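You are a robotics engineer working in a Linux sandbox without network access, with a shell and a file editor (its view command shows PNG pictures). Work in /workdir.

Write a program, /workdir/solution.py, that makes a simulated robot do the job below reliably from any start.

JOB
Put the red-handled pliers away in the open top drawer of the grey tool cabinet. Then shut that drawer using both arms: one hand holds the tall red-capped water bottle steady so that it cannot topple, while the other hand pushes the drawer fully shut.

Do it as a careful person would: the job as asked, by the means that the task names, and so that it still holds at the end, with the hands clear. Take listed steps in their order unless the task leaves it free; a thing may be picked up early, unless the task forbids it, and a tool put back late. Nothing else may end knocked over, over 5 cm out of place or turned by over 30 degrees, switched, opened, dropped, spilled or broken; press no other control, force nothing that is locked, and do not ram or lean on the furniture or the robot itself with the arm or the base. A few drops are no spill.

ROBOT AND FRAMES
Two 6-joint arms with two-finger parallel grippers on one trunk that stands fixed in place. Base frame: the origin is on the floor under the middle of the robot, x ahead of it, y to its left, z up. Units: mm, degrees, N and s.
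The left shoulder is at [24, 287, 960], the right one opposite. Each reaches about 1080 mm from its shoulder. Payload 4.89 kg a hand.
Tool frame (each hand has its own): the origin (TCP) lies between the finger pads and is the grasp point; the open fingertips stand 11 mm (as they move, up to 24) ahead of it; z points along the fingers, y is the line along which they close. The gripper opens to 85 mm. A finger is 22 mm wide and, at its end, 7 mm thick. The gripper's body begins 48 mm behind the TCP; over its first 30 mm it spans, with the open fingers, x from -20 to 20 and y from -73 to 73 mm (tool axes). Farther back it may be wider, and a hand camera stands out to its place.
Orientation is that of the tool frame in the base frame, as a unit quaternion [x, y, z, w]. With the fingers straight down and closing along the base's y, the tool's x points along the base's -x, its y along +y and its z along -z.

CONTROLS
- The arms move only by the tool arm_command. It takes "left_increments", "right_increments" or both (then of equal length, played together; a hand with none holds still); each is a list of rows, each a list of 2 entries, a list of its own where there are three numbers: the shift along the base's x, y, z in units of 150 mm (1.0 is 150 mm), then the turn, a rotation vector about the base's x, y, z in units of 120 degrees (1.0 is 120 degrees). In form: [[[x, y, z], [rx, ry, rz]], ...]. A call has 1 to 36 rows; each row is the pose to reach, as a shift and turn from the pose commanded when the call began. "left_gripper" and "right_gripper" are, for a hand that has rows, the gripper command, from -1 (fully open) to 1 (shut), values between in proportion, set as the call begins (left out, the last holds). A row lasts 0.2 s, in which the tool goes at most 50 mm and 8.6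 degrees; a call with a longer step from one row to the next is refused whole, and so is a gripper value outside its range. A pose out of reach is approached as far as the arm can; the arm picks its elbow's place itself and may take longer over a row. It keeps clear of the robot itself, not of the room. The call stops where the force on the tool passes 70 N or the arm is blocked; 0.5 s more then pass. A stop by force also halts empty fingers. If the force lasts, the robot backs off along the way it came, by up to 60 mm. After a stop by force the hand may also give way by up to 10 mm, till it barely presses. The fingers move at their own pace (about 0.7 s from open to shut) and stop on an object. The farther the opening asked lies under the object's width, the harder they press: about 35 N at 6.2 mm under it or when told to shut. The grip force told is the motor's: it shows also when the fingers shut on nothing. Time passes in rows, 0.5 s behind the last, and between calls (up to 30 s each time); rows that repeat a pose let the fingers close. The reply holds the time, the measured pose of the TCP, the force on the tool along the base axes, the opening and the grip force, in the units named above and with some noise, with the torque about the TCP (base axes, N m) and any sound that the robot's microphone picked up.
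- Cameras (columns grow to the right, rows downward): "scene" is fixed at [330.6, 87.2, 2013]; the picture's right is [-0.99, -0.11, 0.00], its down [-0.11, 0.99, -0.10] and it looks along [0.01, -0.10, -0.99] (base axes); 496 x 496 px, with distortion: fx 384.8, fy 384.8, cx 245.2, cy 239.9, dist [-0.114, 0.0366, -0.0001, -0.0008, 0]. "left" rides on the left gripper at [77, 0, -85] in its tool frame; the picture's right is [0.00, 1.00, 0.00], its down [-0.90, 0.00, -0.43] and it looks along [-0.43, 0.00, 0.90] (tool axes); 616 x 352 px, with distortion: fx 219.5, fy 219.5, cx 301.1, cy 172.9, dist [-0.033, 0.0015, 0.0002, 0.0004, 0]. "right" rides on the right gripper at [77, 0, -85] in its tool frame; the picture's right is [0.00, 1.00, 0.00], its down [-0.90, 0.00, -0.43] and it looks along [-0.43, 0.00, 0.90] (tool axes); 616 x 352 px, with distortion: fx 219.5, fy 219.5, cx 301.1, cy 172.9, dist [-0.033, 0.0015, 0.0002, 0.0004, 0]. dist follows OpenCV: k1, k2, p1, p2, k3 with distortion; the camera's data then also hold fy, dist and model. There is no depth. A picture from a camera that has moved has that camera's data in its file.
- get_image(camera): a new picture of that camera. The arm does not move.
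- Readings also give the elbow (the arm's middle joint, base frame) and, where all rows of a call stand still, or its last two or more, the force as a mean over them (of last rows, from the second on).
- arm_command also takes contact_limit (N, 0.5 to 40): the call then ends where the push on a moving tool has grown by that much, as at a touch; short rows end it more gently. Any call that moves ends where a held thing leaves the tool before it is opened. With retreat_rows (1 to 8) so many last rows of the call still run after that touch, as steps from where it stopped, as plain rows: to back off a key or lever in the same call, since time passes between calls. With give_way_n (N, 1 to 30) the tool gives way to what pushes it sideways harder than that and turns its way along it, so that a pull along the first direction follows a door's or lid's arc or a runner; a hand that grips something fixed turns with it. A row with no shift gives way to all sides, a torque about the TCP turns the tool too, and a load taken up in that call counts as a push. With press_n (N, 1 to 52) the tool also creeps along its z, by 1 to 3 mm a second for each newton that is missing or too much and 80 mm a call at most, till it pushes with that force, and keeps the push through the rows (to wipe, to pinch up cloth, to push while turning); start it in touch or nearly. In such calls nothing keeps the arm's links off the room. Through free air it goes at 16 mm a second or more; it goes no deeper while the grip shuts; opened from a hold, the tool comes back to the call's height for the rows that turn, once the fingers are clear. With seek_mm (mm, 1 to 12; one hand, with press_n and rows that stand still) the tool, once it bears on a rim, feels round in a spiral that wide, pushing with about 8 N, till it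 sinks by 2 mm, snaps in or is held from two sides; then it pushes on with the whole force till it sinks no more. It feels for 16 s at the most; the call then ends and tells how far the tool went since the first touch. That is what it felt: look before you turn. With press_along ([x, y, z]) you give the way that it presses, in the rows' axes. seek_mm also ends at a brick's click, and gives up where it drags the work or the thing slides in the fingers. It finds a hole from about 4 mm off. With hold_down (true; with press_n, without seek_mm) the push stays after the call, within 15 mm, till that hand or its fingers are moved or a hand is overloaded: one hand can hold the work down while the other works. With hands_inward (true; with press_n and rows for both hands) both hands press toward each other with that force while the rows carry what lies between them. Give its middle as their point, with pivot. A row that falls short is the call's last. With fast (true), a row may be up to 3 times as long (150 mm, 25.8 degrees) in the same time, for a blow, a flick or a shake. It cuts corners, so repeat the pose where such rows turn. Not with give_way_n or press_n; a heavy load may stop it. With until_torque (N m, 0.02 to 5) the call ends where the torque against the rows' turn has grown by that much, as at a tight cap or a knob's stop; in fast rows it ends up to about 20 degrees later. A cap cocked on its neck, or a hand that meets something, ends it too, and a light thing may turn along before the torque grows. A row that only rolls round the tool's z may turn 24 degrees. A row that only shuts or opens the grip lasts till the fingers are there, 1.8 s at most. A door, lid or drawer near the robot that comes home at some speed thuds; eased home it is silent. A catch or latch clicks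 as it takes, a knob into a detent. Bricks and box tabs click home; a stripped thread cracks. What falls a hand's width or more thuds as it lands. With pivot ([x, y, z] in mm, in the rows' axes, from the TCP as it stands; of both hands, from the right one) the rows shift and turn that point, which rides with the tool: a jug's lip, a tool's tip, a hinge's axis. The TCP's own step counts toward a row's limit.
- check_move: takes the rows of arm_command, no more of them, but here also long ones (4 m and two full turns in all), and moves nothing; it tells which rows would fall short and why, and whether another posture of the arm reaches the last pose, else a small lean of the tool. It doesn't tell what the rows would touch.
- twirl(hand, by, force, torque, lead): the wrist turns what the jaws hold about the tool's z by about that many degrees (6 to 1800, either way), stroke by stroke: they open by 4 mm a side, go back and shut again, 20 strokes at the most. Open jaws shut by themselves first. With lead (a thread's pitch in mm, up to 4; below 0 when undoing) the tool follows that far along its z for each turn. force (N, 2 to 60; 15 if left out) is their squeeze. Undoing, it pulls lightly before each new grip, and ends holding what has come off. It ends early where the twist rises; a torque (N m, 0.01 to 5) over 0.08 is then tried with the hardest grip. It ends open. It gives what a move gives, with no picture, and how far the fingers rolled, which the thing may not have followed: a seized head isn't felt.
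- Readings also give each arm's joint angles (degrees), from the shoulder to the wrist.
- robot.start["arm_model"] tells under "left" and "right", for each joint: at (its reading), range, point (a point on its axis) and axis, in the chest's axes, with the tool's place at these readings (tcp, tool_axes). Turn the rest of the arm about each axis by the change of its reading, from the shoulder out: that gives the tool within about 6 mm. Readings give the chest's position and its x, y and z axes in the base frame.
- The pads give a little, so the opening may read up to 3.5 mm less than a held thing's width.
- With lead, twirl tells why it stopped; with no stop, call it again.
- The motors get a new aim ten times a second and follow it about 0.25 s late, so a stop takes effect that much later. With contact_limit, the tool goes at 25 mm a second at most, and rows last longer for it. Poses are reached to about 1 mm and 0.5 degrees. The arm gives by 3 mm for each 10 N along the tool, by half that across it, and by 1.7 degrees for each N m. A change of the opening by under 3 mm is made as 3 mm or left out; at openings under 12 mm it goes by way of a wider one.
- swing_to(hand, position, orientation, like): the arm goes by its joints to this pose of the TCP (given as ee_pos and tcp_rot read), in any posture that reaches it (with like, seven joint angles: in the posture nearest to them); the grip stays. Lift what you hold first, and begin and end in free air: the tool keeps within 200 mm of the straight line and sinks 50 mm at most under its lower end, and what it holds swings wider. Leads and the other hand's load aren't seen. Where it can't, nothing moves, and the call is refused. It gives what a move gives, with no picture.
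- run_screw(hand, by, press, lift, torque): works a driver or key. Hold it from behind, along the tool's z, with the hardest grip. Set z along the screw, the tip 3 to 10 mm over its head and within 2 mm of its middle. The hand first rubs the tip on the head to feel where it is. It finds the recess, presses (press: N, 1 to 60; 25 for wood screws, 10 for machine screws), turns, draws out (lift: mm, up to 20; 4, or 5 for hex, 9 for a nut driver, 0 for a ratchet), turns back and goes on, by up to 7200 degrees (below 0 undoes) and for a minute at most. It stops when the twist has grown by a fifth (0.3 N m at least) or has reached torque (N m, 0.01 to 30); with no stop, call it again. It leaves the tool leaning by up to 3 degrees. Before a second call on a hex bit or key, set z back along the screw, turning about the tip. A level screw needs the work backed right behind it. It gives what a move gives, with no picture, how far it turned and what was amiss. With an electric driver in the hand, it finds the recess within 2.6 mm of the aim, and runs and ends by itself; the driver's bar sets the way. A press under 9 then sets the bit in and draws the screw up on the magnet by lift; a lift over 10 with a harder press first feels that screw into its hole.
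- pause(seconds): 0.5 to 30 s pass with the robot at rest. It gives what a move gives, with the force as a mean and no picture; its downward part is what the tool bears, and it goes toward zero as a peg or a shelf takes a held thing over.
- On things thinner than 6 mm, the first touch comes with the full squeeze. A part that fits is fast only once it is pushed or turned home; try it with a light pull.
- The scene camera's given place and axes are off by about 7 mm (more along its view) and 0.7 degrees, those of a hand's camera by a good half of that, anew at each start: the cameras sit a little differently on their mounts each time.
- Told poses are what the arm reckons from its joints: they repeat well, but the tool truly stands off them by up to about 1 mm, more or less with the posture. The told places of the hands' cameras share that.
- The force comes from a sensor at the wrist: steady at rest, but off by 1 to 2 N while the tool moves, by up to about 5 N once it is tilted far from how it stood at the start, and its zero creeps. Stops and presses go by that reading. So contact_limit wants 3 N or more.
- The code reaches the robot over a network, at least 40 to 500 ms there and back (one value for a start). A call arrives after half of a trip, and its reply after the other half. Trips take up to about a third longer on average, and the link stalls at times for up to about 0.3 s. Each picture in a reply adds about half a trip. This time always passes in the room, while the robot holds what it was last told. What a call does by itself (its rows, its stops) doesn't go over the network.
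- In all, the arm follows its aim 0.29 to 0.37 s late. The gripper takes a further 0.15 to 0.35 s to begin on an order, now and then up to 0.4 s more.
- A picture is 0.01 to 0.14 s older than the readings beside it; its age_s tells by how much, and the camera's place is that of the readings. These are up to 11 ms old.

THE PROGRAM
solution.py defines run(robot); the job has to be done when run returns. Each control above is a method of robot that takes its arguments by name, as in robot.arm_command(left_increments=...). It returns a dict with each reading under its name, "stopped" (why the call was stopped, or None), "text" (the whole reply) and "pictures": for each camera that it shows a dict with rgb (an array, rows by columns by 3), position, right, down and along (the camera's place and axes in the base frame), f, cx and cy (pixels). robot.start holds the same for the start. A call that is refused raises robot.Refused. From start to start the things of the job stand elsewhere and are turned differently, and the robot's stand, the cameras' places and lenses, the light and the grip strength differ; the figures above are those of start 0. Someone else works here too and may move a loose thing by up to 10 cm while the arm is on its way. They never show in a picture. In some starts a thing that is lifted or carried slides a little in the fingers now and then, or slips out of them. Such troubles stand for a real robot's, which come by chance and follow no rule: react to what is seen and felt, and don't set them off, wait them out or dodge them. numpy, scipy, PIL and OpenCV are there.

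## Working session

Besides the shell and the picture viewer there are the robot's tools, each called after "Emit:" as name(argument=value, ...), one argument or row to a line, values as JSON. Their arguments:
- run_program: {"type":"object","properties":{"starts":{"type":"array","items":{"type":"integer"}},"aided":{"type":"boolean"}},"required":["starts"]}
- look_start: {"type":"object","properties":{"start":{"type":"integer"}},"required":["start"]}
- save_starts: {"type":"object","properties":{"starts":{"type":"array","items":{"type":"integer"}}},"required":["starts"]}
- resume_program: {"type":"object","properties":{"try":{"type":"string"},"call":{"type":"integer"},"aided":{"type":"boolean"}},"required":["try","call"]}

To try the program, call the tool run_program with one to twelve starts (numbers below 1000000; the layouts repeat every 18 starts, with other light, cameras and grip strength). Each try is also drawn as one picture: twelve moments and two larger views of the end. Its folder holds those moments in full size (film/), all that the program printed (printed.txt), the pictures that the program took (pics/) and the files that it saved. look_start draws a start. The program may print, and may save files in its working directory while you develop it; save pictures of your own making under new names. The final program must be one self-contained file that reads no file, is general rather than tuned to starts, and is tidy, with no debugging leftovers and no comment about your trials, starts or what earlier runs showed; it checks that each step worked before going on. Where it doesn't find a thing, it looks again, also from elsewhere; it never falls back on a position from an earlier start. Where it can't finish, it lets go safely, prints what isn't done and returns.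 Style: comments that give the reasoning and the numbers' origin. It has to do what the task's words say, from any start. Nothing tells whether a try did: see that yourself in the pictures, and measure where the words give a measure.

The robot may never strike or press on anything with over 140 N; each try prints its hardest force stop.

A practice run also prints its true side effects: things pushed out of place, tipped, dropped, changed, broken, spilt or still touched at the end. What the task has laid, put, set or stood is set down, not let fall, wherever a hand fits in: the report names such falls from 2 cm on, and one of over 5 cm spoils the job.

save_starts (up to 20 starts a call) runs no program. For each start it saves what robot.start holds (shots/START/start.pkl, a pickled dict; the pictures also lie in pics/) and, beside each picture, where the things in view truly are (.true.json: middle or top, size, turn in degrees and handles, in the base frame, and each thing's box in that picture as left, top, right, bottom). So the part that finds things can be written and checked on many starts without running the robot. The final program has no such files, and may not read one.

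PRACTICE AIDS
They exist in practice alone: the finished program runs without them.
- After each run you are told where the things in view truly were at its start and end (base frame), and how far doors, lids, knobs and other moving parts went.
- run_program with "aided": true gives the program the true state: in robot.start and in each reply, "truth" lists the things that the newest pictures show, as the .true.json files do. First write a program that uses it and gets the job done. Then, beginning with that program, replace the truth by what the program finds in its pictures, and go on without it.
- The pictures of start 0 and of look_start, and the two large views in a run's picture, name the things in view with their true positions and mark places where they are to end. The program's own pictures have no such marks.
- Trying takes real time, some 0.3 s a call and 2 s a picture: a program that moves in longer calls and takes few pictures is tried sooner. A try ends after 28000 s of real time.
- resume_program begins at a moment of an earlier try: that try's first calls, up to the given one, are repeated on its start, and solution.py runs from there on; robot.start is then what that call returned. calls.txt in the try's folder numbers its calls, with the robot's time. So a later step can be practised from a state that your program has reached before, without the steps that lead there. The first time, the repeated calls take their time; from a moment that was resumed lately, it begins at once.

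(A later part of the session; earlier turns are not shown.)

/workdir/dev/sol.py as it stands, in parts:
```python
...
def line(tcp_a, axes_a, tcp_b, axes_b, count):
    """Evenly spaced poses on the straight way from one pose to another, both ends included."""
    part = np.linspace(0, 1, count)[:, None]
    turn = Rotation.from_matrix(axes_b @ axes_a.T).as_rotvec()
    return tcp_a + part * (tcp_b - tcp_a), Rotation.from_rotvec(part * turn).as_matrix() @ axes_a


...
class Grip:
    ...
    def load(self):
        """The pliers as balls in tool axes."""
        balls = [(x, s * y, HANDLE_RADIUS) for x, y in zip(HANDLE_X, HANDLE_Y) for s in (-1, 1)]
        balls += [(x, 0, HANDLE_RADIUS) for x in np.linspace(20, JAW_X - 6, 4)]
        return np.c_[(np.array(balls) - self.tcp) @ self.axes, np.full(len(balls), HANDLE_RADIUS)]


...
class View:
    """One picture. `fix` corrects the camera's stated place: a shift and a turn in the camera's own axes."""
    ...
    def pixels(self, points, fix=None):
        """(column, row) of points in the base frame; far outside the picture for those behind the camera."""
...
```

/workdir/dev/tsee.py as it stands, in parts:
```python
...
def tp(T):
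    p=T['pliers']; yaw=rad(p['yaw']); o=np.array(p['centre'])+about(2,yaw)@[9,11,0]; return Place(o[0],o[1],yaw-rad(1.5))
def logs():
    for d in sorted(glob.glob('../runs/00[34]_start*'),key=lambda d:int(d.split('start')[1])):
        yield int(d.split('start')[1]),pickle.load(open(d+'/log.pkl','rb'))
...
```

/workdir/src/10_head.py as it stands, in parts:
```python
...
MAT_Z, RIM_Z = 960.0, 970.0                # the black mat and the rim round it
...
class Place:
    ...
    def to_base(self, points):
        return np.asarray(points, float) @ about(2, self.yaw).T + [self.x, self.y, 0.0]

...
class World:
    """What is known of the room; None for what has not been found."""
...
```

```bash
cd /workdir; cat src/40_see.py src/50_drive.py
```

```text
# ---------------------------------------------------------------------------------------------------------------
# Seeing
# ---------------------------------------------------------------------------------------------------------------

class View:
    """One picture. `fix` corrects the camera's stated place: a shift and a turn in the camera's own axes."""

    def __init__(self, camera, picture, fix):
        self.camera, self.picture, self.fix = camera, picture, fix
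        self.axes = Rotation.from_matrix([picture["right"], picture["down"], picture["along"]]).as_matrix()
        self.rgb = cv2.GaussianBlur(np.asarray(picture["rgb"], np.float32), (0, 0), 0.6)
        self.grey = self.rgb.mean(-1)
        self.black = np.percentile(self.grey, 8)           # the mat and the drawer fill more than that share
        r, g, b = np.moveaxis(self.rgb, -1, 0)
        # Red plastic has 0.6 to 0.7 of its red in excess, wood and colour casts under 0.2.
        self.red = np.clip(((r - np.maximum(g, b)) / (r + 25) - 0.22) / 0.25, 0, 1)
        # Paint, steel and paper are at least three times as bright as the mat, whatever the exposure.
        self.pale = np.clip((self.rgb.min(-1) - 1.6 * self.black - 14) / (1.2 * self.black + 12), 0, 1)

    def eye(self):
        return np.asarray(self.picture["position"]) + self.fix[:3] @ self.axes

    def pixels(self, points, fix=None):
        """(column, row) of points in the base frame; far outside the picture for those behind the camera."""
        fix, picture = self.fix if fix is None else fix, self.picture
        local = ((points - picture["position"]) @ self.axes.T - fix[:3]) @ Rotation.from_rotvec(fix[3:]).as_matrix()
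        depth = np.maximum(local[..., 2], 1e-3)
        x, y = np.clip(local[..., 0] / depth, -9, 9), np.clip(local[..., 1] / depth, -9, 9)
        k1, k2, p1, p2, k3 = picture["dist"]
        r2 = x * x + y * y
        scale = 1 + r2 * (k1 + r2 * (k2 + r2 * k3))
        x, y = x * scale + 2 * p1 * x * y + p2 * (r2 + 2 * x * x), y * scale + p1 * (r2 + 2 * y * y) + 2 * p2 * x * y
        return np.stack([picture["f"] * x + picture["cx"], picture["fy"] * y + picture["cy"]], -1)

    def on_level(self, pixel, z):
        """Where the ray through a pixel meets the height z; None if it does not, or too flatly to tell."""
        picture = self.picture
        lens = np.array([[picture["f"], 0, picture["cx"]], [0, picture["fy"], picture["cy"]], [0, 0, 1]])
        x, y = cv2.undistortPoints(np.array([[pixel]], float), lens, np.asarray(picture["dist"], float))[0, 0]
        ray = Rotation.from_rotvec(self.fix[3:]).apply([x, y, 1]) @ self.axes
        rise = z - self.eye()[2]
        return self.eye() + ray * rise / ray[2] if ray[2] * np.sign(rise) > 0.08 * norm(ray) else None


def sample(image, pixels, outside=0.0):
    """Interpolated values of an image at an array of pixels."""
    return map_coordinates(image, [pixels[..., 1], pixels[..., 0]], order=1, cval=outside)


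def search(view, frame, z, u_range, v_range, step, yaws, pattern):
    """Where on a level, within a rectangle of `frame`, a flat pattern fits best: (score, Place).

    The pattern is a list of (image, points, weight); the score is the weighted sum of the images' means there.
    """
    pad = int(max(norm(points).max() for _, points, _ in pattern) / step) + 1
    us, vs = (np.arange(low - pad * step, high + pad * step, step) for low, high in (u_range, v_range))
    pixels = view.pixels(frame.to_base(np.stack(np.broadcast_arrays(us[:, None], vs, z), -1)))
    levels = [cv2.GaussianBlur(sample(image, pixels), (0, 0), 0.7) for image, _, _ in pattern]
    best = (-np.inf, None)
    for yaw in yaws:
        score = 0
        for level, (_, points, weight) in zip(levels, pattern):
            kernel = np.zeros((2 * pad + 1, 2 * pad + 1), np.float32)
            np.add.at(kernel, tuple(np.round(points @ about(2, yaw)[:2, :2].T / step).astype(int).T + pad), 1)
            score = score + cv2.matchTemplate(level, kernel * np.float32(weight / len(points)), cv2.TM_CCORR)
        i, j = np.unravel_index(np.argmax(score), score.shape)
        if score[i, j] > best[0]:
            best = (score[i, j], Place(*frame.to_base([us[i + pad], vs[j + pad], 0])[:2], frame.yaw + yaw))
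    return best


def polish(view, z, place, pattern):
    """The nearest best fit of a pattern, to a fraction of a pixel: (score, Place)."""
    pattern = [(image, np.c_[points, np.full(len(points), z)], weight) for image, points, weight in pattern]

    def moved(change):
        return Place(place.x + change[0], place.y + change[1], place.yaw + change[2] / 60)

    def misfit(change):
        return -sum(weight * sample(image, view.pixels(moved(change).to_base(points))).mean()
                    for image, points, weight in pattern)
    fit = minimize(misfit, np.zeros(3), method="Nelder-Mead",
                   options={"initial_simplex": np.r_[np.zeros((1, 3)), 3 * np.eye(3)], "xatol": 0.1, "fatol": 1e-3})
    return -fit.fun, moved(fit.x)


def outline(half_u, half_v, step=8.0):
    """Points round a rectangle."""
    us, vs = np.arange(-half_u, half_u, step), np.arange(-half_v, half_v, step)
    side = np.r_[np.c_[us, np.full(len(us), -half_v)], np.c_[np.full(len(vs), half_u), vs]]
    return np.r_[side, -side]


def find_cabinet(view):
    """The top, roughly, as a dark rectangle in a pale rim: (score up to 1, Place). Its drawer faces the robot."""
    rim = cv2.dilate(view.pale, np.ones((5, 5)))
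    inner = np.concatenate([outline(TOP_U - inset, TOP_V - inset, 16) for inset in (28, 45, 100, 170)])
    pattern = [(rim, outline(TOP_U - RIM / 2, TOP_V - RIM / 2), 1.0), (view.pale, inner, -1.5)]
    return search(view, Place(0, 0), RIM_Z, (450, 1150), (-550, 550), 6.0, rad(np.arange(-80, 81, 2.5)), pattern)


def find_drawer(views, cabinet):
    """How far the drawer stands out, to a few mm: its front and pull are a pale band, and all behind it is dark."""
    us = np.arange(PULL_OUT - DRAWER_TRAVEL - 10, FRONT_IN + 10, 2.0)
    points = np.stack(np.broadcast_arrays(us[:, None], np.linspace(-PULL_V + 30, PULL_V - 30, 27), FRONT_Z), -1)
    pale = np.mean([sample(view.pale, view.pixels(cabinet.to_base(points)), 0.5).mean(1) for view in views], 0) - 0.5

    def score(out):
        band = (us > PULL_OUT - out) & (us < FRONT_IN - out)
        inside = (us > FRONT_IN - out) & (us < -TOP_U)
        return pale[band].sum() - pale[inside].sum()
    return max(np.arange(0.0, DRAWER_TRAVEL, 2), key=score)


def find_pliers(view, world):
    """The pliers on the top or in the drawer, as two red sleeves with steel jaws: (score, Place, the height of
    what they lie on). A good fit scores about 1.1, the marker or the cap less than 0.5."""
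    x = np.arange(HANDLE_X[-1], HANDLE_X[0] + 1, 6)
    y = np.interp(-x, -HANDLE_X, HANDLE_Y)

    def beside(*offsets):
        return np.concatenate([np.c_[x, s * (y + offset)] for s in (-1, 1) for offset in offsets])
    ends = [(end, s * (y + offset)) for end, y in ((5, HANDLE_Y[0]), (9, HANDLE_Y[0]), (HANDLE_X[-1] - 11, HANDLE_Y[-1]))
            for s in (-1, 1) for offset in (-3, 0, 3)]
    jaws = np.c_[np.tile(np.arange(24, JAW_X - 8, 7), 2), np.repeat([-5, 5], 7)]
    pattern = [(view.red, beside(-4, 0, 4), 1.0), (view.red, np.r_[beside(-12, 12), ends, jaws], -1.0),
               (view.pale, jaws, 0.25)]
    areas = [(MAT_Z, (-TOP_U, TOP_U), (-TOP_V, TOP_V))]
    if world.drawer > 60:
        areas.append((FLOOR_Z, (FRONT_IN - world.drawer, -TOP_U + 40), (-DRAWER_V, DRAWER_V)))
    fits = []
    for floor, us, vs in areas:
        z = floor + HANDLE_RADIUS
        place = search(view, world.cabinet, z, us, vs, 3.0, rad(np.arange(0, 360, 7.5)), pattern)[1]
        fits.append((*polish(view, z, place, pattern), floor))
    return max(fits, key=lambda fit: fit[0])


def find_marker(view, world):
    """The marker pen, 135 mm long with a red cap and a white barrel, on the dark mat: (score up to 1, Place)."""
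    def along(first, last, *offsets):
        return np.array(list(product(np.arange(first, last, 6.0), offsets)))
    pattern = [(view.red, along(24, 64, -3, 3), 0.5), (view.pale, along(-54, 14, -3, 3), 0.5),
               (np.maximum(view.red, view.pale), along(-60, 64, -17, 17), -0.8)]
    place = search(view, world.cabinet, MAT_Z + 9, (-TOP_U, TOP_U), (-TOP_V, TOP_V), 3.0, rad(np.arange(0, 360, 7.5)),
                   pattern)[1]
    return polish(view, MAT_Z + 9, place, pattern)


def find_bottle(view, world):
    """The upright bottle, by the red patch that best matches its cap's outline: (overlap up to 1, Place)."""
    ring = CAP_RADIUS * unit(np.linspace(0, 2 * np.pi, 24, endpoint=False))
    cap = np.r_[ring + UP * CAP_HEIGHT / 2, ring - UP * CAP_HEIGHT / 2]
    count, labels, stats, middles = cv2.connectedComponentsWithStats((view.red > 0.5).astype(np.uint8))
    best = (0.0, None)
    for patch in range(1, count):
        centre = view.on_level(middles[patch], CAP_Z) if stats[patch, cv2.CC_STAT_AREA] > 25 else None
        if centre is None or np.any(np.abs(world.cabinet.to_local(centre)[:2]) > (TOP_U, TOP_V)):
            continue
        # In perspective the outline's middle is not quite the picture of the cap's middle.
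        moments = cv2.moments(cv2.convexHull(view.pixels(centre + cap).astype(np.float32)))
        shown = np.array([moments["m10"], moments["m01"]]) / max(moments["m00"], 1e-6)
        centre = view.on_level(middles[patch] + view.pixels(centre) - shown, CAP_Z)
        if centre is None:
            continue
        model = np.zeros(labels.shape, np.uint8)
        cv2.fillConvexPoly(model, cv2.convexHull(np.round(16 * view.pixels(centre + cap)).astype(np.int32)), 1, shift=4)
        overlap = np.sum((model > 0) & (labels == patch)) / np.sum((model > 0) | (labels == patch))
        if overlap > best[0]:
            best = (overlap, Place(*centre[:2]))
    return best


def spaced(a, b, count, toward):
    """Points along an edge, the edge's direction, and the direction to its brighter side (zero if not known)."""
    a, b = np.array(a, float), np.array(b, float)
    return np.stack([np.linspace(a, b, count), np.tile((b - a) / norm(b - a), (count, 1)), np.tile(toward, (count, 1))], 1)


# The open pads' edges in tool axes: the pale strip on the camera's side, and the rubber face's other three edges.
PAD_EDGES = np.concatenate([spaced(np.multiply(a, [1, s, 1]), np.multiply(b, [1, s, 1]), count, [0, s * bright, 0])
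                            for s in (-1, 1) for a, b, count, bright in (
    ((11, 43.6, -24), (11, 43.6, 5), 10, 1), ((11, 50, -24), (11, 50, 5), 8, 0),
    ((11, 45, -26.5), (11, 48.5, -26.5), 4, 0), ((10, 45, 9), (10, 48.5, 9), 4, 0),
    ((-11, 42.5, -18), (-11, 42.5, 5), 8, 0), ((-6, 42.5, 10.5), (6, 42.5, 10.5), 5, 0))])


def cabinet_edges(eye):
    """Dark-to-pale edges in the cabinet's frame, and for each point whether it slides with the drawer.

    The mat ends at the foot of the rim where the eye sees the rim's inner face, else behind the rim's top.
    """
    edges = []
    for axis, sign in product((0, 1), (-1, 1)):
        half = np.array([TOP_U, TOP_V, 0]) - RIM
        outward, along = sign * np.eye(3)[axis], np.eye(3)[1 - axis]
        middle = outward * half[axis] + UP * (MAT_Z + 3 if dot(eye, outward) < half[axis] else RIM_Z)
        reach = along * (half[1 - axis] - 25)
        edges.append(spaced(middle - reach, middle + reach, 24, outward))
    edges.append(spaced((FRONT_IN, -250, FRONT_Z), (FRONT_IN, 250, FRONT_Z), 16, [-1, 0, 0]))
    return np.concatenate(edges), np.repeat([0, 1], [4 * 24, 16])


def across(view, edges):
    """Pixels of edge points given in the base frame, and the edges' normals there, toward the brighter side."""
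    pixels = view.pixels(edges[:, 0])
    tangent = view.pixels(edges[:, 0] + edges[:, 1]) - pixels
    normal = tangent[:, ::-1] * [1, -1] / np.maximum(norm(tangent), 1e-9)[:, None]
    return pixels, normal * np.where(dot(normal, view.pixels(edges[:, 0] + edges[:, 2]) - pixels) < 0, -1, 1)[:, None]


def steps_at(view, pixels, normal, signed):
    """The rise in brightness across edges; the root evens out dark and bright parts. NaN outside the picture."""
    root = np.sqrt(view.grey + 4)
    rise = sample(root, pixels + normal, np.nan) - sample(root, pixels - normal, np.nan)
    return np.where(signed, rise, np.abs(rise))


def snap(view, edges, reach, dark_side=False):
    """The clearest edge within `reach` pixels of each edge point: (found, its pixel, its normal)."""
    pixels, normal = across(view, edges)
    offsets = np.arange(-reach, reach + 0.1, 0.25)
    probes = pixels[:, None] + offsets[:, None] * normal[:, None]
    rise = steps_at(view, probes, normal[:, None], edges[:, 2].any(1)[:, None])
    inside = ~np.isnan(rise).any(1)
    rise = np.nan_to_num(rise)
    if dark_side:
        rise *= 1 - np.maximum(sample(view.pale, probes - 2.5 * normal[:, None]),
                               sample(view.pale, probes - 5 * normal[:, None]))
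    best = np.argmax(rise * (1 - 0.3 * (offsets / reach) ** 2), 1)
    rows = np.arange(len(edges))
    return inside & (rise[rows, best] > 0.7) & (np.abs(offsets[best]) < reach), probes[rows, best], normal


def moved_edges(edges, axes, origin):
    return np.concatenate([edges[:, :1] @ axes.T + origin, edges[:, 1:] @ axes.T], 1)


def find_pads(view, tcp, axes):
    """The shift of a hand camera that lays the model of the open pads on their picture; tried in 1 mm steps."""
    edges = moved_edges(PAD_EDGES, axes, tcp)
    normal = across(view, edges)[1]
    shifts = np.stack(grid(np.arange(-11, 12.0), np.arange(-11, 12.0), np.arange(-24, 25.0)), -1)
    pixels = view.pixels(edges[:, 0] - (shifts @ view.axes)[:, None], np.zeros(6))
    rise = np.nan_to_num(steps_at(view, pixels, normal, edges[:, 2].any(1)))
    return shifts[np.argmax(np.clip(rise, -1.5, 1.5).mean(1))]


def fit_cabinet(views, poses, cabinet, drawer):
    """Fit the cabinet's place, the drawer and each camera's fix to the edges in the views, all at once.

    The pads tie a hand camera to its tool, whose pose is good to 1 mm; the rim ties the scene camera to those.
    `poses` holds the tool's pose for each hand view. The views' fixes are changed in place.
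    Returns the cabinet's place, the drawer, and the share of the rim's edge points that fit in each view.
    """
    cameras = sorted({view.camera for view in views})
    fixes = {view.camera: view.fix for view in views}
    # Spread of a camera's error: mostly along its view, and for a hand camera a good half of the scene camera's.
    spread = np.concatenate([np.r_[6, 6, 14, rad([0.5] * 3)] * (1 if name == "scene" else 0.55) for name in cameras])
    guess = np.r_[cabinet.x, cabinet.y, cabinet.yaw, drawer, np.concatenate([fixes[name] for name in cameras])]

    def placed(edges, slides, values):
        edges = edges.copy()
        edges[:, 0, 0] -= slides * values[3]
        return moved_edges(edges, about(2, values[2]), [values[0], values[1], 0])

    def misses(values, view, points, pixels, normal):
        return dot(view.pixels(points, values[4 + 6 * cameras.index(view.camera):][:6]) - pixels, normal)

    for reach in (14, 8, 4, 3):
        rims, pads = [], []
        for view, pose in zip(views, poses):
            edges, slides = cabinet_edges(Place(*guess[:3]).to_local(view.eye()))
            found, pixels, normal = snap(view, placed(edges, slides, guess), reach, dark_side=True)
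            rims.append((view, edges[found], slides[found], pixels[found], normal[found]))
            if pose:
                edges = moved_edges(PAD_EDGES, pose[1], pose[0])
                found, pixels, normal = snap(view, edges, 2)
                pads.append((view, edges[found, 0], pixels[found], normal[found]))

        def rim_misses(values):
            return [misses(values, view, placed(edges, slides, values)[:, 0], *seen) for view, edges, slides, *seen in rims]

        def residuals(values):
            # Points that miss by much more than their usual scatter belong to something else and fade out.
            def faded(miss, scatter):
                return np.sign(miss) * np.sqrt(np.log1p((miss / scatter) ** 2))
            return np.concatenate([0.5 * faded(miss, reach / 3) for miss in rim_misses(values)]
                                  + [faded(misses(values, *pad), 0.7) for pad in pads]
                                  + [values[4:] / spread, [(values[3] - drawer) / 20]])
        guess = least_squares(residuals, guess, x_scale=np.r_[5, 5, 0.01, 5, spread], max_nfev=25).x
        for i, name in enumerate(cameras):
            fixes[name][:] = guess[4 + 6 * i:][:6]
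    return Place(*guess[:3]), guess[3], [np.sum(np.abs(miss) < 1.5) / 112 for miss in rim_misses(guess)]


# ---------------------------------------------------------------------------------------------------------------
# Moving
# ---------------------------------------------------------------------------------------------------------------

SHIFT_UNIT, TURN_UNIT, MOST_ROWS = 150.0, rad(120), 36       # of arm_command
BRISK, GENTLE, CREEP = (32.0, rad(6)), (14.0, rad(3.5)), (4.0, rad(1.5))    # shift and turn for each 0.2 s row


class Body:
    """The robot's controls in terms of poses in the base frame, and its newest readings."""

    def __init__(self, robot):
        self.robot, self.readings = robot, robot.start
        self.arms = {hand: Arm(hand, robot.start) for hand in HANDS}
        self.fixes = {camera: np.zeros(6) for camera in HANDS + ("scene",)}

    def pose(self, hand):
        return (np.array(self.readings[f"{hand}_ee_pos"], float),
                Rotation.from_quat(self.readings[f"{hand}_tcp_rot"]).as_matrix())

    def joints(self, hand):
        return rad(np.delete(self.readings[f"{hand}_joint angles"], 2))     # the third reading is not a joint

    def width(self, hand):
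        return self.readings[f"{hand}_width"]

    def look(self, camera):
        return View(camera, self.robot.get_image(camera=camera)["pictures"][camera], self.fixes[camera])

    def command(self, hand, rows, **options):
        """One arm_command; returns why it stopped early, or None."""
        try:
            self.readings = self.robot.arm_command(**{f"{hand}_increments": rows}, **options)
        except self.robot.Refused as refusal:
            raise Trouble(f"a move of the {hand} arm was refused: {refusal}")
        return self.readings["stopped"]

    def grip(self, hand, opening):
        """Send the fingers to an opening and wait till they rest; returns the opening that they reach."""
        still = [[0.0] * 3, [0.0] * 3]
        self.command(hand, [still], **{f"{hand}_gripper": float(np.clip(1 - 2 * opening / FULL_OPENING, -1, 1))})
        for _ in range(4):
            before = self.width(hand)
            self.command(hand, [still])
            if abs(self.width(hand) - before) < 0.5:
                break
        return self.width(hand)

    def follow(self, hand, tcps, axes, pace, **options):
        """Go along a way of tool poses, which begins where the tool is; returns why it stopped early, or None."""
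        turns = Rotation.from_matrix(axes)
        effort = np.maximum(norm(np.diff(tcps, axis=0)) / pace[0], (turns[1:] * turns[:-1].inv()).magnitude() / pace[1])
        marks = np.r_[0, np.cumsum(effort + 1e-6)]
        # The first and last rows are shorter, for a soft start and stop; the last is repeated to let the arm settle.
        count = int(np.ceil(marks[-1])) + 2
        lengths = np.minimum(1, np.minimum(np.arange(1, count + 1), np.arange(count, 0, -1)) / 3)
        times = np.minimum(np.r_[np.cumsum(lengths) / lengths.sum(), 1] * marks[-1], marks[-1])
        tcps = np.stack([np.interp(times, marks, column) for column in np.transpose(tcps)], -1)
        turns = Slerp(marks, turns)(times)
        for rows in np.array_split(np.arange(len(times)), -(-len(times) // MOST_ROWS)):
            tcp, now = self.pose(hand)
            shifts = (tcps[rows] - tcp) / SHIFT_UNIT
            spins = (turns[rows] * Rotation.from_matrix(now).inv()).as_rotvec() / TURN_UNIT
            stopped = self.command(hand, np.stack([shifts, spins], 1).tolist(), **options)
            if stopped:
                return stopped
        return None

    def straight(self, hand, *tcps, axes=None, pace=GENTLE, **options):
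        """Go straight from place to place; a turn to `axes` is made on the first stretch."""
        tcp, now = self.pose(hand)
        axes = now if axes is None else axes
        return self.follow(hand, np.array([tcp, *tcps]), np.array([now] + [axes] * len(tcps)), pace, **options)
```

```bash
cd /workdir; cat dev/build.sh dev/common.py dev/collect.py dev/tthings.py dev/tsee.py dev/tplan.py
```

```text
#!/bin/bash
# build.sh [extra file]: joins the parts into solution.py
cd /workdir; cat src/[0-9]*.py > dev/sol.py; cat dev/sol.py $1 > solution.py
import json,pickle,numpy as np,cv2
def load(i):
    s=pickle.load(open(f'/workdir/shots/{i}/start.pkl','rb'))
    T={}
    for c in ['scene','left','right']:
        for t in json.load(open(f'/workdir/shots/{i}/pics/000_{c}.true.json'))['things']: T[t['name']]=t
    return s,T
def cabframe(T):
    d=T['top tool cabinet drawer inside']; a=np.radians(d['yaw']+90)
    u=np.array([np.cos(a),np.sin(a),0]); v=np.array([-np.sin(a),np.cos(a),0])
    C=np.array([*d['top'][:2],0])+T['top tool cabinet drawer']['now']*u
    return C,u,v,a
def proj(p,P):
    P=np.asarray(P,float)-np.asarray(p['position'])
    z=P@np.asarray(p['along']); x=P@np.asarray(p['right'])/z; y=P@np.asarray(p['down'])/z
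    k1,k2,p1,p2,k3=p['dist']; r=x*x+y*y; s=1+k1*r+k2*r*r+k3*r**3
    xd=x*s+2*p1*x*y+p2*(r+2*x*x); yd=y*s+p1*(r+2*y*y)+2*p2*x*y
    return np.stack([p['f']*xd+p['cx'],p['fy']*yd+p['cy']],-1)
def rect(p,C,u,v,z,ur,vr,res=1.0):
    U,V=np.meshgrid(np.arange(ur[1],ur[0],-res),np.arange(vr[1],vr[0],-res),indexing='ij')
    P=C+U[...,None]*u+V[...,None]*v+np.array([0,0,z])
    m=proj(p,P).astype(np.float32)
    return cv2.remap(p['rgb'],m[...,0],m[...,1],cv2.INTER_CUBIC)
def loadpic(path):
    p=json.load(open(path+'.json')); p={k:(np.array(v) if isinstance(v,list) else v) for k,v in p.items()}
    p['rgb']=cv2.imread(path+'.png')[...,::-1].copy(); return p
import pickle
def run(robot):
    b=Body(robot); T={t['name']:t for t in robot.start['truth']}
    d=T['top tool cabinet drawer inside']; a=rad(d['yaw']+90); c=np.array(d['top'])+259*unit(a)
    w=World(Place(c[0],c[1],a),250.,Place(*T['deionized water bottle']['centre'][:2]))
    P=Planner(b.arms,w,b.joints); log=[]
    def go(h,tcp,ax):
        s=b.follow(h,*b.arms[h].pose(P.travel(h,b.arms[h].joints(tcp,ax),b.width(h))),BRISK)
        if s: print('STOP',s)
        s=b.straight(h,tcp,axes=ax)
    def park(h):
        sd=b.arms[h].side; go(h,np.array([340,-sd*240,1290.]),tool_axes(sd*rad(15),rad(25)))
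    def look(tag,c):
        r=robot.get_image(camera=c); log.append((tag,c,r['pictures'][c],b.pose(c) if c!='scene' else None,r['truth']))
        T.update({t['name']:t for t in r['truth']}); w.bottle=Place(*T['deionized water bottle']['centre'][:2])
    def pl():
        p=T['pliers']; yaw=rad(p['yaw']); o=np.array(p['centre'])+about(2,yaw)@[9,11,0]; return Place(o[0],o[1],yaw-rad(1.5))
    for h in HANDS: park(h)
    for c in ('scene','left','right'): look('park',c)
    if 'marker pen' in T: w.marker=Place(*T['marker pen']['centre'][:2],rad(T['marker pen']['yaw']))
    g=P.pick(pl(),MAT_Z); h=g.hand; tcp,ax=g.pose(pl(),MAT_Z)
    go(h,P.raised(h,tcp,HOVER_HIGH),ax); look('high',h); look('high','scene')
    b.straight(h,P.raised(h,tcp,HOVER_LOW)); look('low',h)
    b.straight(h,P.raised(h,tcp,HOVER_HIGH)); park(h)
    h,ax=P.hold_and_push(); way=P.hold_way(w.bottle,ax,[HOLD_FAR,HOLD_NEAR]); b0=w.bottle
    go(h,way[0],ax); look('far',h)
    if w.bottle.apart(b0)<5:
        b.straight(h,way[1]); look('near',h)
    pickle.dump(log,open('log.pkl','wb'))
from tsee import *
res=pickle.load(open('fits.pkl','rb')); E={}
for n,log in logs():
    fixes,cab,dr=res[n]; w=World(cab,dr); T={}; out=[]
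    for l in log: 
        for t in l[4]: T.setdefault(t['name'],t)
    for tag,c,p,pose,tr in log:
        T.update({t['name']:t for t in tr}); v=View(c,p,fixes[c]); key=tag+('S' if c=='scene' else 'H')
        if tag in('park','high','low'):
            sc,pl,fl=find_pliers(v,w); E.setdefault('pl '+key,[]).append(np.r_[n,sc,err(pl,tp(T))])
            if 'marker pen' in T:
                m=T['marker pen']; sc,mk=find_marker(v,w); E.setdefault('mk '+key,[]).append(np.r_[n,sc,err(mk,Place(*m['centre'][:2],rad(m['yaw'])))])
        sc,b=find_bottle(v,w); B=np.array(T['lid']['centre']); d=B-v.eye()
        E.setdefault('bo '+key,[]).append(np.r_[n,sc,err(Place(b.x,b.y,np.arctan2(d[1],d[0])),Place(*B[:2],np.arctan2(d[1],d[0]))) if b else [np.nan]*3])
np.set_printoptions(precision=2)
for k in sorted(E):
    A=np.array(E[k]); ok=np.hypot(A[:,2],A[:,3])<15; ok&=np.abs(A[:,4])<10
    if ok.any(): print(k,ok.sum(),'score min %.2f med %.2f'%(A[ok,1].min(),np.median(A[ok,1])),'mean',A[ok,2:].mean(0),'sd',A[ok,2:].std(0),'max',np.abs(A[ok,2:]-A[ok,2:].mean(0)).max(0))
    print('      bad',[(int(a[0]),round(float(a[1]),2)) for a in A[~ok] if a[1]>0.3])
import sys,glob,pickle,time
from sol import *
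from common import load,cabframe
def truecab(n):
    s,T=load(n%18); C,u,v,a=cabframe(T); c=C+9*u; return Place(c[0],c[1],a)
def tp(T):
    p=T['pliers']; yaw=rad(p['yaw']); o=np.array(p['centre'])+about(2,yaw)@[9,11,0]; return Place(o[0],o[1],yaw-rad(1.5))
def logs():
    for d in sorted(glob.glob('../runs/00[34]_start*'),key=lambda d:int(d.split('start')[1])):
        yield int(d.split('start')[1]),pickle.load(open(d+'/log.pkl','rb'))
def err(a,b): return np.r_[b.to_local(a.at(0))[:2],np.degrees(wrap(a.yaw-b.yaw))]
np.set_printoptions(precision=1,suppress=True,linewidth=200)
if __name__=='__main__':
  F=[];res={}
  for n,log in logs():
    fixes={c:np.zeros(6) for c in ('scene','left','right')}; V=[View(c,p,fixes[c]) for _,c,p,_,_ in log]; tc=truecab(n)
    t=time.time()
    for v,l in zip(V[1:3],log[1:3]): v.fix[:3]=find_pads(v,*l[3])
    t1=time.time(); sc,cab=find_cabinet(V[0]); t2=time.time(); dr=find_drawer(V[:3],cab)
    cab2,dr2,sh=fit_cabinet(V[:3],[l[3] for l in log[:3]],cab,dr); t3=time.time()
    print(n,'%.2f'%sc,err(cab,tc),dr,'->',err(cab2,tc),'%.1f'%dr2,np.array(sh)*10,fixes['left'][:3],fixes['right'][:3],'%.1f %.1f %.1f'%(t1-t,t2-t1,t3-t2))
    F+=[fixes['left'],fixes['right']]; res[n]=(fixes,cab2,dr2)
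  F=np.array(F); F[:,3:]*=573; print(F.mean(0),F.std(0)); pickle.dump(res,open('fits.pkl','wb'))
import sys,time
from common import load,cabframe
import json
from sol import *
MK={2:(80,255),3:(80,240),4:(0,260),5:(30,110),6:(30,160),7:(70,130),8:(85,170),9:(150,220),10:(180,160),12:(65,110),13:(70,140),14:(150,170),15:(130,160),16:(150,165)}
def truth(i):
    s,T=load(i); C,u,v,a=cabframe(T); c=C+9*u
    cab=Place(c[0],c[1],a); b=T['deionized water bottle']['centre']
    if 'marker pen' in T: m=T['marker pen']['centre']
    else: m=C+MK[i][0]*u+MK[i][1]*v
    w=World(cab,250.,Place(b[0],b[1]),Place(m[0],m[1],a+np.pi/2))
    p=T['pliers']; yaw=rad(p['yaw'])
    o=np.array(p['centre'])+about(2,yaw)@[9,11,0]
    return s,w,Place(o[0],o[1],yaw-rad(1.5))
def park(arms):
    return {h:arms[h].joints(np.array([340,-arms[h].side*240,1290.]),tool_axes(arms[h].side*rad(15),rad(25))) for h in HANDS}
if __name__=='__main__':
  for i in range(18):
    s,w,pl=truth(i); arms={h:Arm(h,s) for h in HANDS}; Q=park(arms)
    P=Planner(arms,w,lambda h:Q[h])
    if i==0: print(np.degrees(Q['left']),vars(arms['left']),P.gaps('left',Q['left'][None],85))
    t=time.time(); g=P.pick(pl,MAT_Z); t1=time.time()-t
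    if g:
        tcp,ax=g.pose(pl,MAT_Z); q=arms[g.hand].joints(tcp,ax); way,wa,end=P.carry(g,P.raised(g.hand,tcp,HOVER_LOW),ax)
        z=g.axes[:,2]; y=g.axes[:,1]
        t=time.time(); P.travel(g.hand,arms[g.hand].joints(P.raised(g.hand,tcp,HOVER_HIGH),ax),g.opening); t3=time.time()-t
        print(i,g.hand,'open',g.opening,'w',g.width.round(),'lean %.0f side %.0f skew %.0f'%(np.degrees(np.arcsin(np.hypot(z[0],z[1]))),np.degrees(np.arcsin(y[2])),np.degrees(np.arcsin(y[0]))),'q3 %.0f'%np.degrees(q[2]),P.gaps(g.hand,q[None],g.opening)[0].round(),'end',w.cabinet.to_local(end).round(),'%.1fs %.1fs'%(t1,t3))
    else: print(i,'NO PICK',t1)
    t=time.time(); h,ax=P.hold_and_push(); t2=time.time()-t
    q=arms[h].joints(P.hold_way(w.bottle,ax,[3])[0],ax); c,home,pax=P.push(OTHER[h],q)
    print('      hold',h,np.degrees(q).round(),P.gaps(h,q[None],85,holding=True)[0].round(),'push %.1f'%c,w.cabinet.to_local(home).round(),'%.1fs'%t2)
```

```bash
cd /workdir/dev; cat tov.py; cat > t1.py <<'E'
from tsee import *
res=pickle.load(open('fits.pkl','rb'))
tiles=[]
for n,log in logs():
    if n not in (0,1,28,5): continue
    fixes,cab,dr=res[n]; w=World(cab,dr)
    for tag,c,p,pose,tr in log:
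        if tag in('high','low') and c!='scene':
            v=View(c,p,fixes[c]); T={t['name']:t for t in tr}
            pl=tp(T); print(n,tag,T['pliers'])
            X,Y=np.meshgrid(np.arange(-130,110,0.5),np.arange(90,-90,-0.5))
            px=v.pixels(pl.to_base(np.stack([X,Y,0*X+MAT_Z+8],-1))).astype(np.float32)
            im=cv2.remap(np.asarray(p['rgb']),px[...,0],px[...,1],cv2.INTER_CUBIC)
            for x in range(-120,110,20): cv2.line(im,(int((x+130)*2),0),(int((x+130)*2),8),(0,255,0) if x else (255,255,0),1)
            tiles.append(im)
out=np.vstack([np.hstack(tiles[i:i+2]) for i in range(0,len(tiles),2)])
cv2.imwrite('/tmp/a.png',out[...,::-1])
E
python t1.py
```

```text
from tsee import *
res=pickle.load(open('fits.pkl','rb')); A=[];B=[];Cs=[]
for n,log in logs():
    fixes,cab,dr=res[n]; w=World(cab,dr); T={}
    for tag,c,p,pose,tr in log:
        T.update({t['name']:t for t in tr}); v=View(c,p,fixes[c])
        if tag=='near' and n in (0,2,5,8,30,33):
            ring=CAP_RADIUS*unit(np.linspace(0,2*np.pi,24,endpoint=False)); cap=np.r_[ring+UP*12,ring-UP*12]+np.r_[T['lid']['centre'][:2],CAP_Z]
            px=v.pixels(cap); o=px.mean(0).astype(int)-[40,40]; K=3.2
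            im=np.vstack([p['rgb'][o[1]:o[1]+80,o[0]:o[0]+80,::-1],cv2.cvtColor((v.red[o[1]:o[1]+80,o[0]:o[0]+80]*255).astype(np.uint8),cv2.COLOR_GRAY2BGR)]); im=cv2.resize(im,None,fx=K,fy=K,interpolation=cv2.INTER_CUBIC)
            for q in px: cv2.circle(im,tuple(((q-o+.5)*K).astype(int).tolist()),1,(0,255,0),-1)
            A.append(im)
        if (tag=='high' and c!='scene' and n in (0,2,6)) or (tag=='low' and n in (0,5)) or (tag=='park' and c=='scene' and n==1):
            sc,pl,fl=find_pliers(v,w)
            X,Y=np.meshgrid(np.arange(-125,95,.43),np.arange(-55,55,.43),indexing='ij'); px=v.pixels(pl.to_base(np.stack([X,Y,X*0+968],-1))).astype(np.float32)
            im=cv2.remap(p['rgb'][...,::-1].copy(),px[...,0],px[...,1],cv2.INTER_CUBIC)
            for x,y in zip(HANDLE_X,HANDLE_Y):
                for s in (-1,1):
                    for d in (-8,8): cv2.circle(im,(int((s*y+d+55)/.43),int((x+125)/.43)),1,(0,255,0),-1)
            cv2.circle(im,(128,int((JAW_X+125)/.43)),2,(0,255,0),-1); cv2.putText(im,f'{n} {tag} {sc:.2f}',(2,14),0,.5,(0,255,255))
            B.append(im[:512,:256])
cv2.imwrite('../tmp/a.png',np.vstack([np.hstack(A),np.hstack(B)]))
0 high {'name': 'pliers', 'centre': [594.0, 93.0, 968.0], 'size': [173.0, 40.0, 16.0], 'yaw': 105.0, 'tilt': 1, 'foot_top_z': [958.0, 977.0], 'handles': [[597.0, 52.0, 967.0]]}
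0 low {'name': 'pliers', 'centre': [579.0, 139.0, 968.0], 'size': [173.0, 40.0, 16.0], 'yaw': 147.0, 'tilt': 1, 'foot_top_z': [958.0, 977.0], 'handles': [[609.0, 110.0, 967.0]]}
1 high {'name': 'pliers', 'centre': [612.0, 295.0, 968.0], 'size': [173.0, 40.0, 16.0], 'yaw': -29.0, 'tilt': 1, 'foot_top_z': [958.0, 977.0], 'handles': [[580.0, 321.0, 967.0]]}
1 low {'name': 'pliers', 'centre': [636.0, 233.0, 968.0], 'size': [173.0, 40.0, 16.0], 'yaw': 31.0, 'tilt': 1, 'foot_top_z': [958.0, 977.0], 'handles': [[597.0, 218.0, 967.0]]}
5 high {'name': 'pliers', 'centre': [931.0, -102.0, 968.0], 'size': [173.0, 40.0, 16.0], 'yaw': -72.0, 'tilt': 1, 'foot_top_z': [958.0, 977.0], 'handles': [[925.0, -62.0, 967.0]]}
5 low {'name': 'pliers', 'centre': [931.0, -102.0, 968.0], 'size': [173.0, 40.0, 16.0], 'yaw': -72.0, 'tilt': 1, 'foot_top_z': [958.0, 977.0], 'handles': [[925.0, -62.0, 967.0]]}
28 high {'name': 'pliers', 'centre': [910.0, 80.0, 968.0], 'size': [173.0, 40.0, 16.0], 'yaw': 157.0, 'tilt': 1, 'foot_top_z': [958.0, 977.0], 'handles': [[944.0, 58.0, 967.0]]}
28 low {'name': 'pliers', 'centre': [875.0, 37.0, 968.0], 'size': [173.0, 40.0, 16.0], 'yaw': 173.0, 'tilt': 1, 'foot_top_z': [958.0, 977.0], 'handles': [[914.0, 25.0, 967.0]]}
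```

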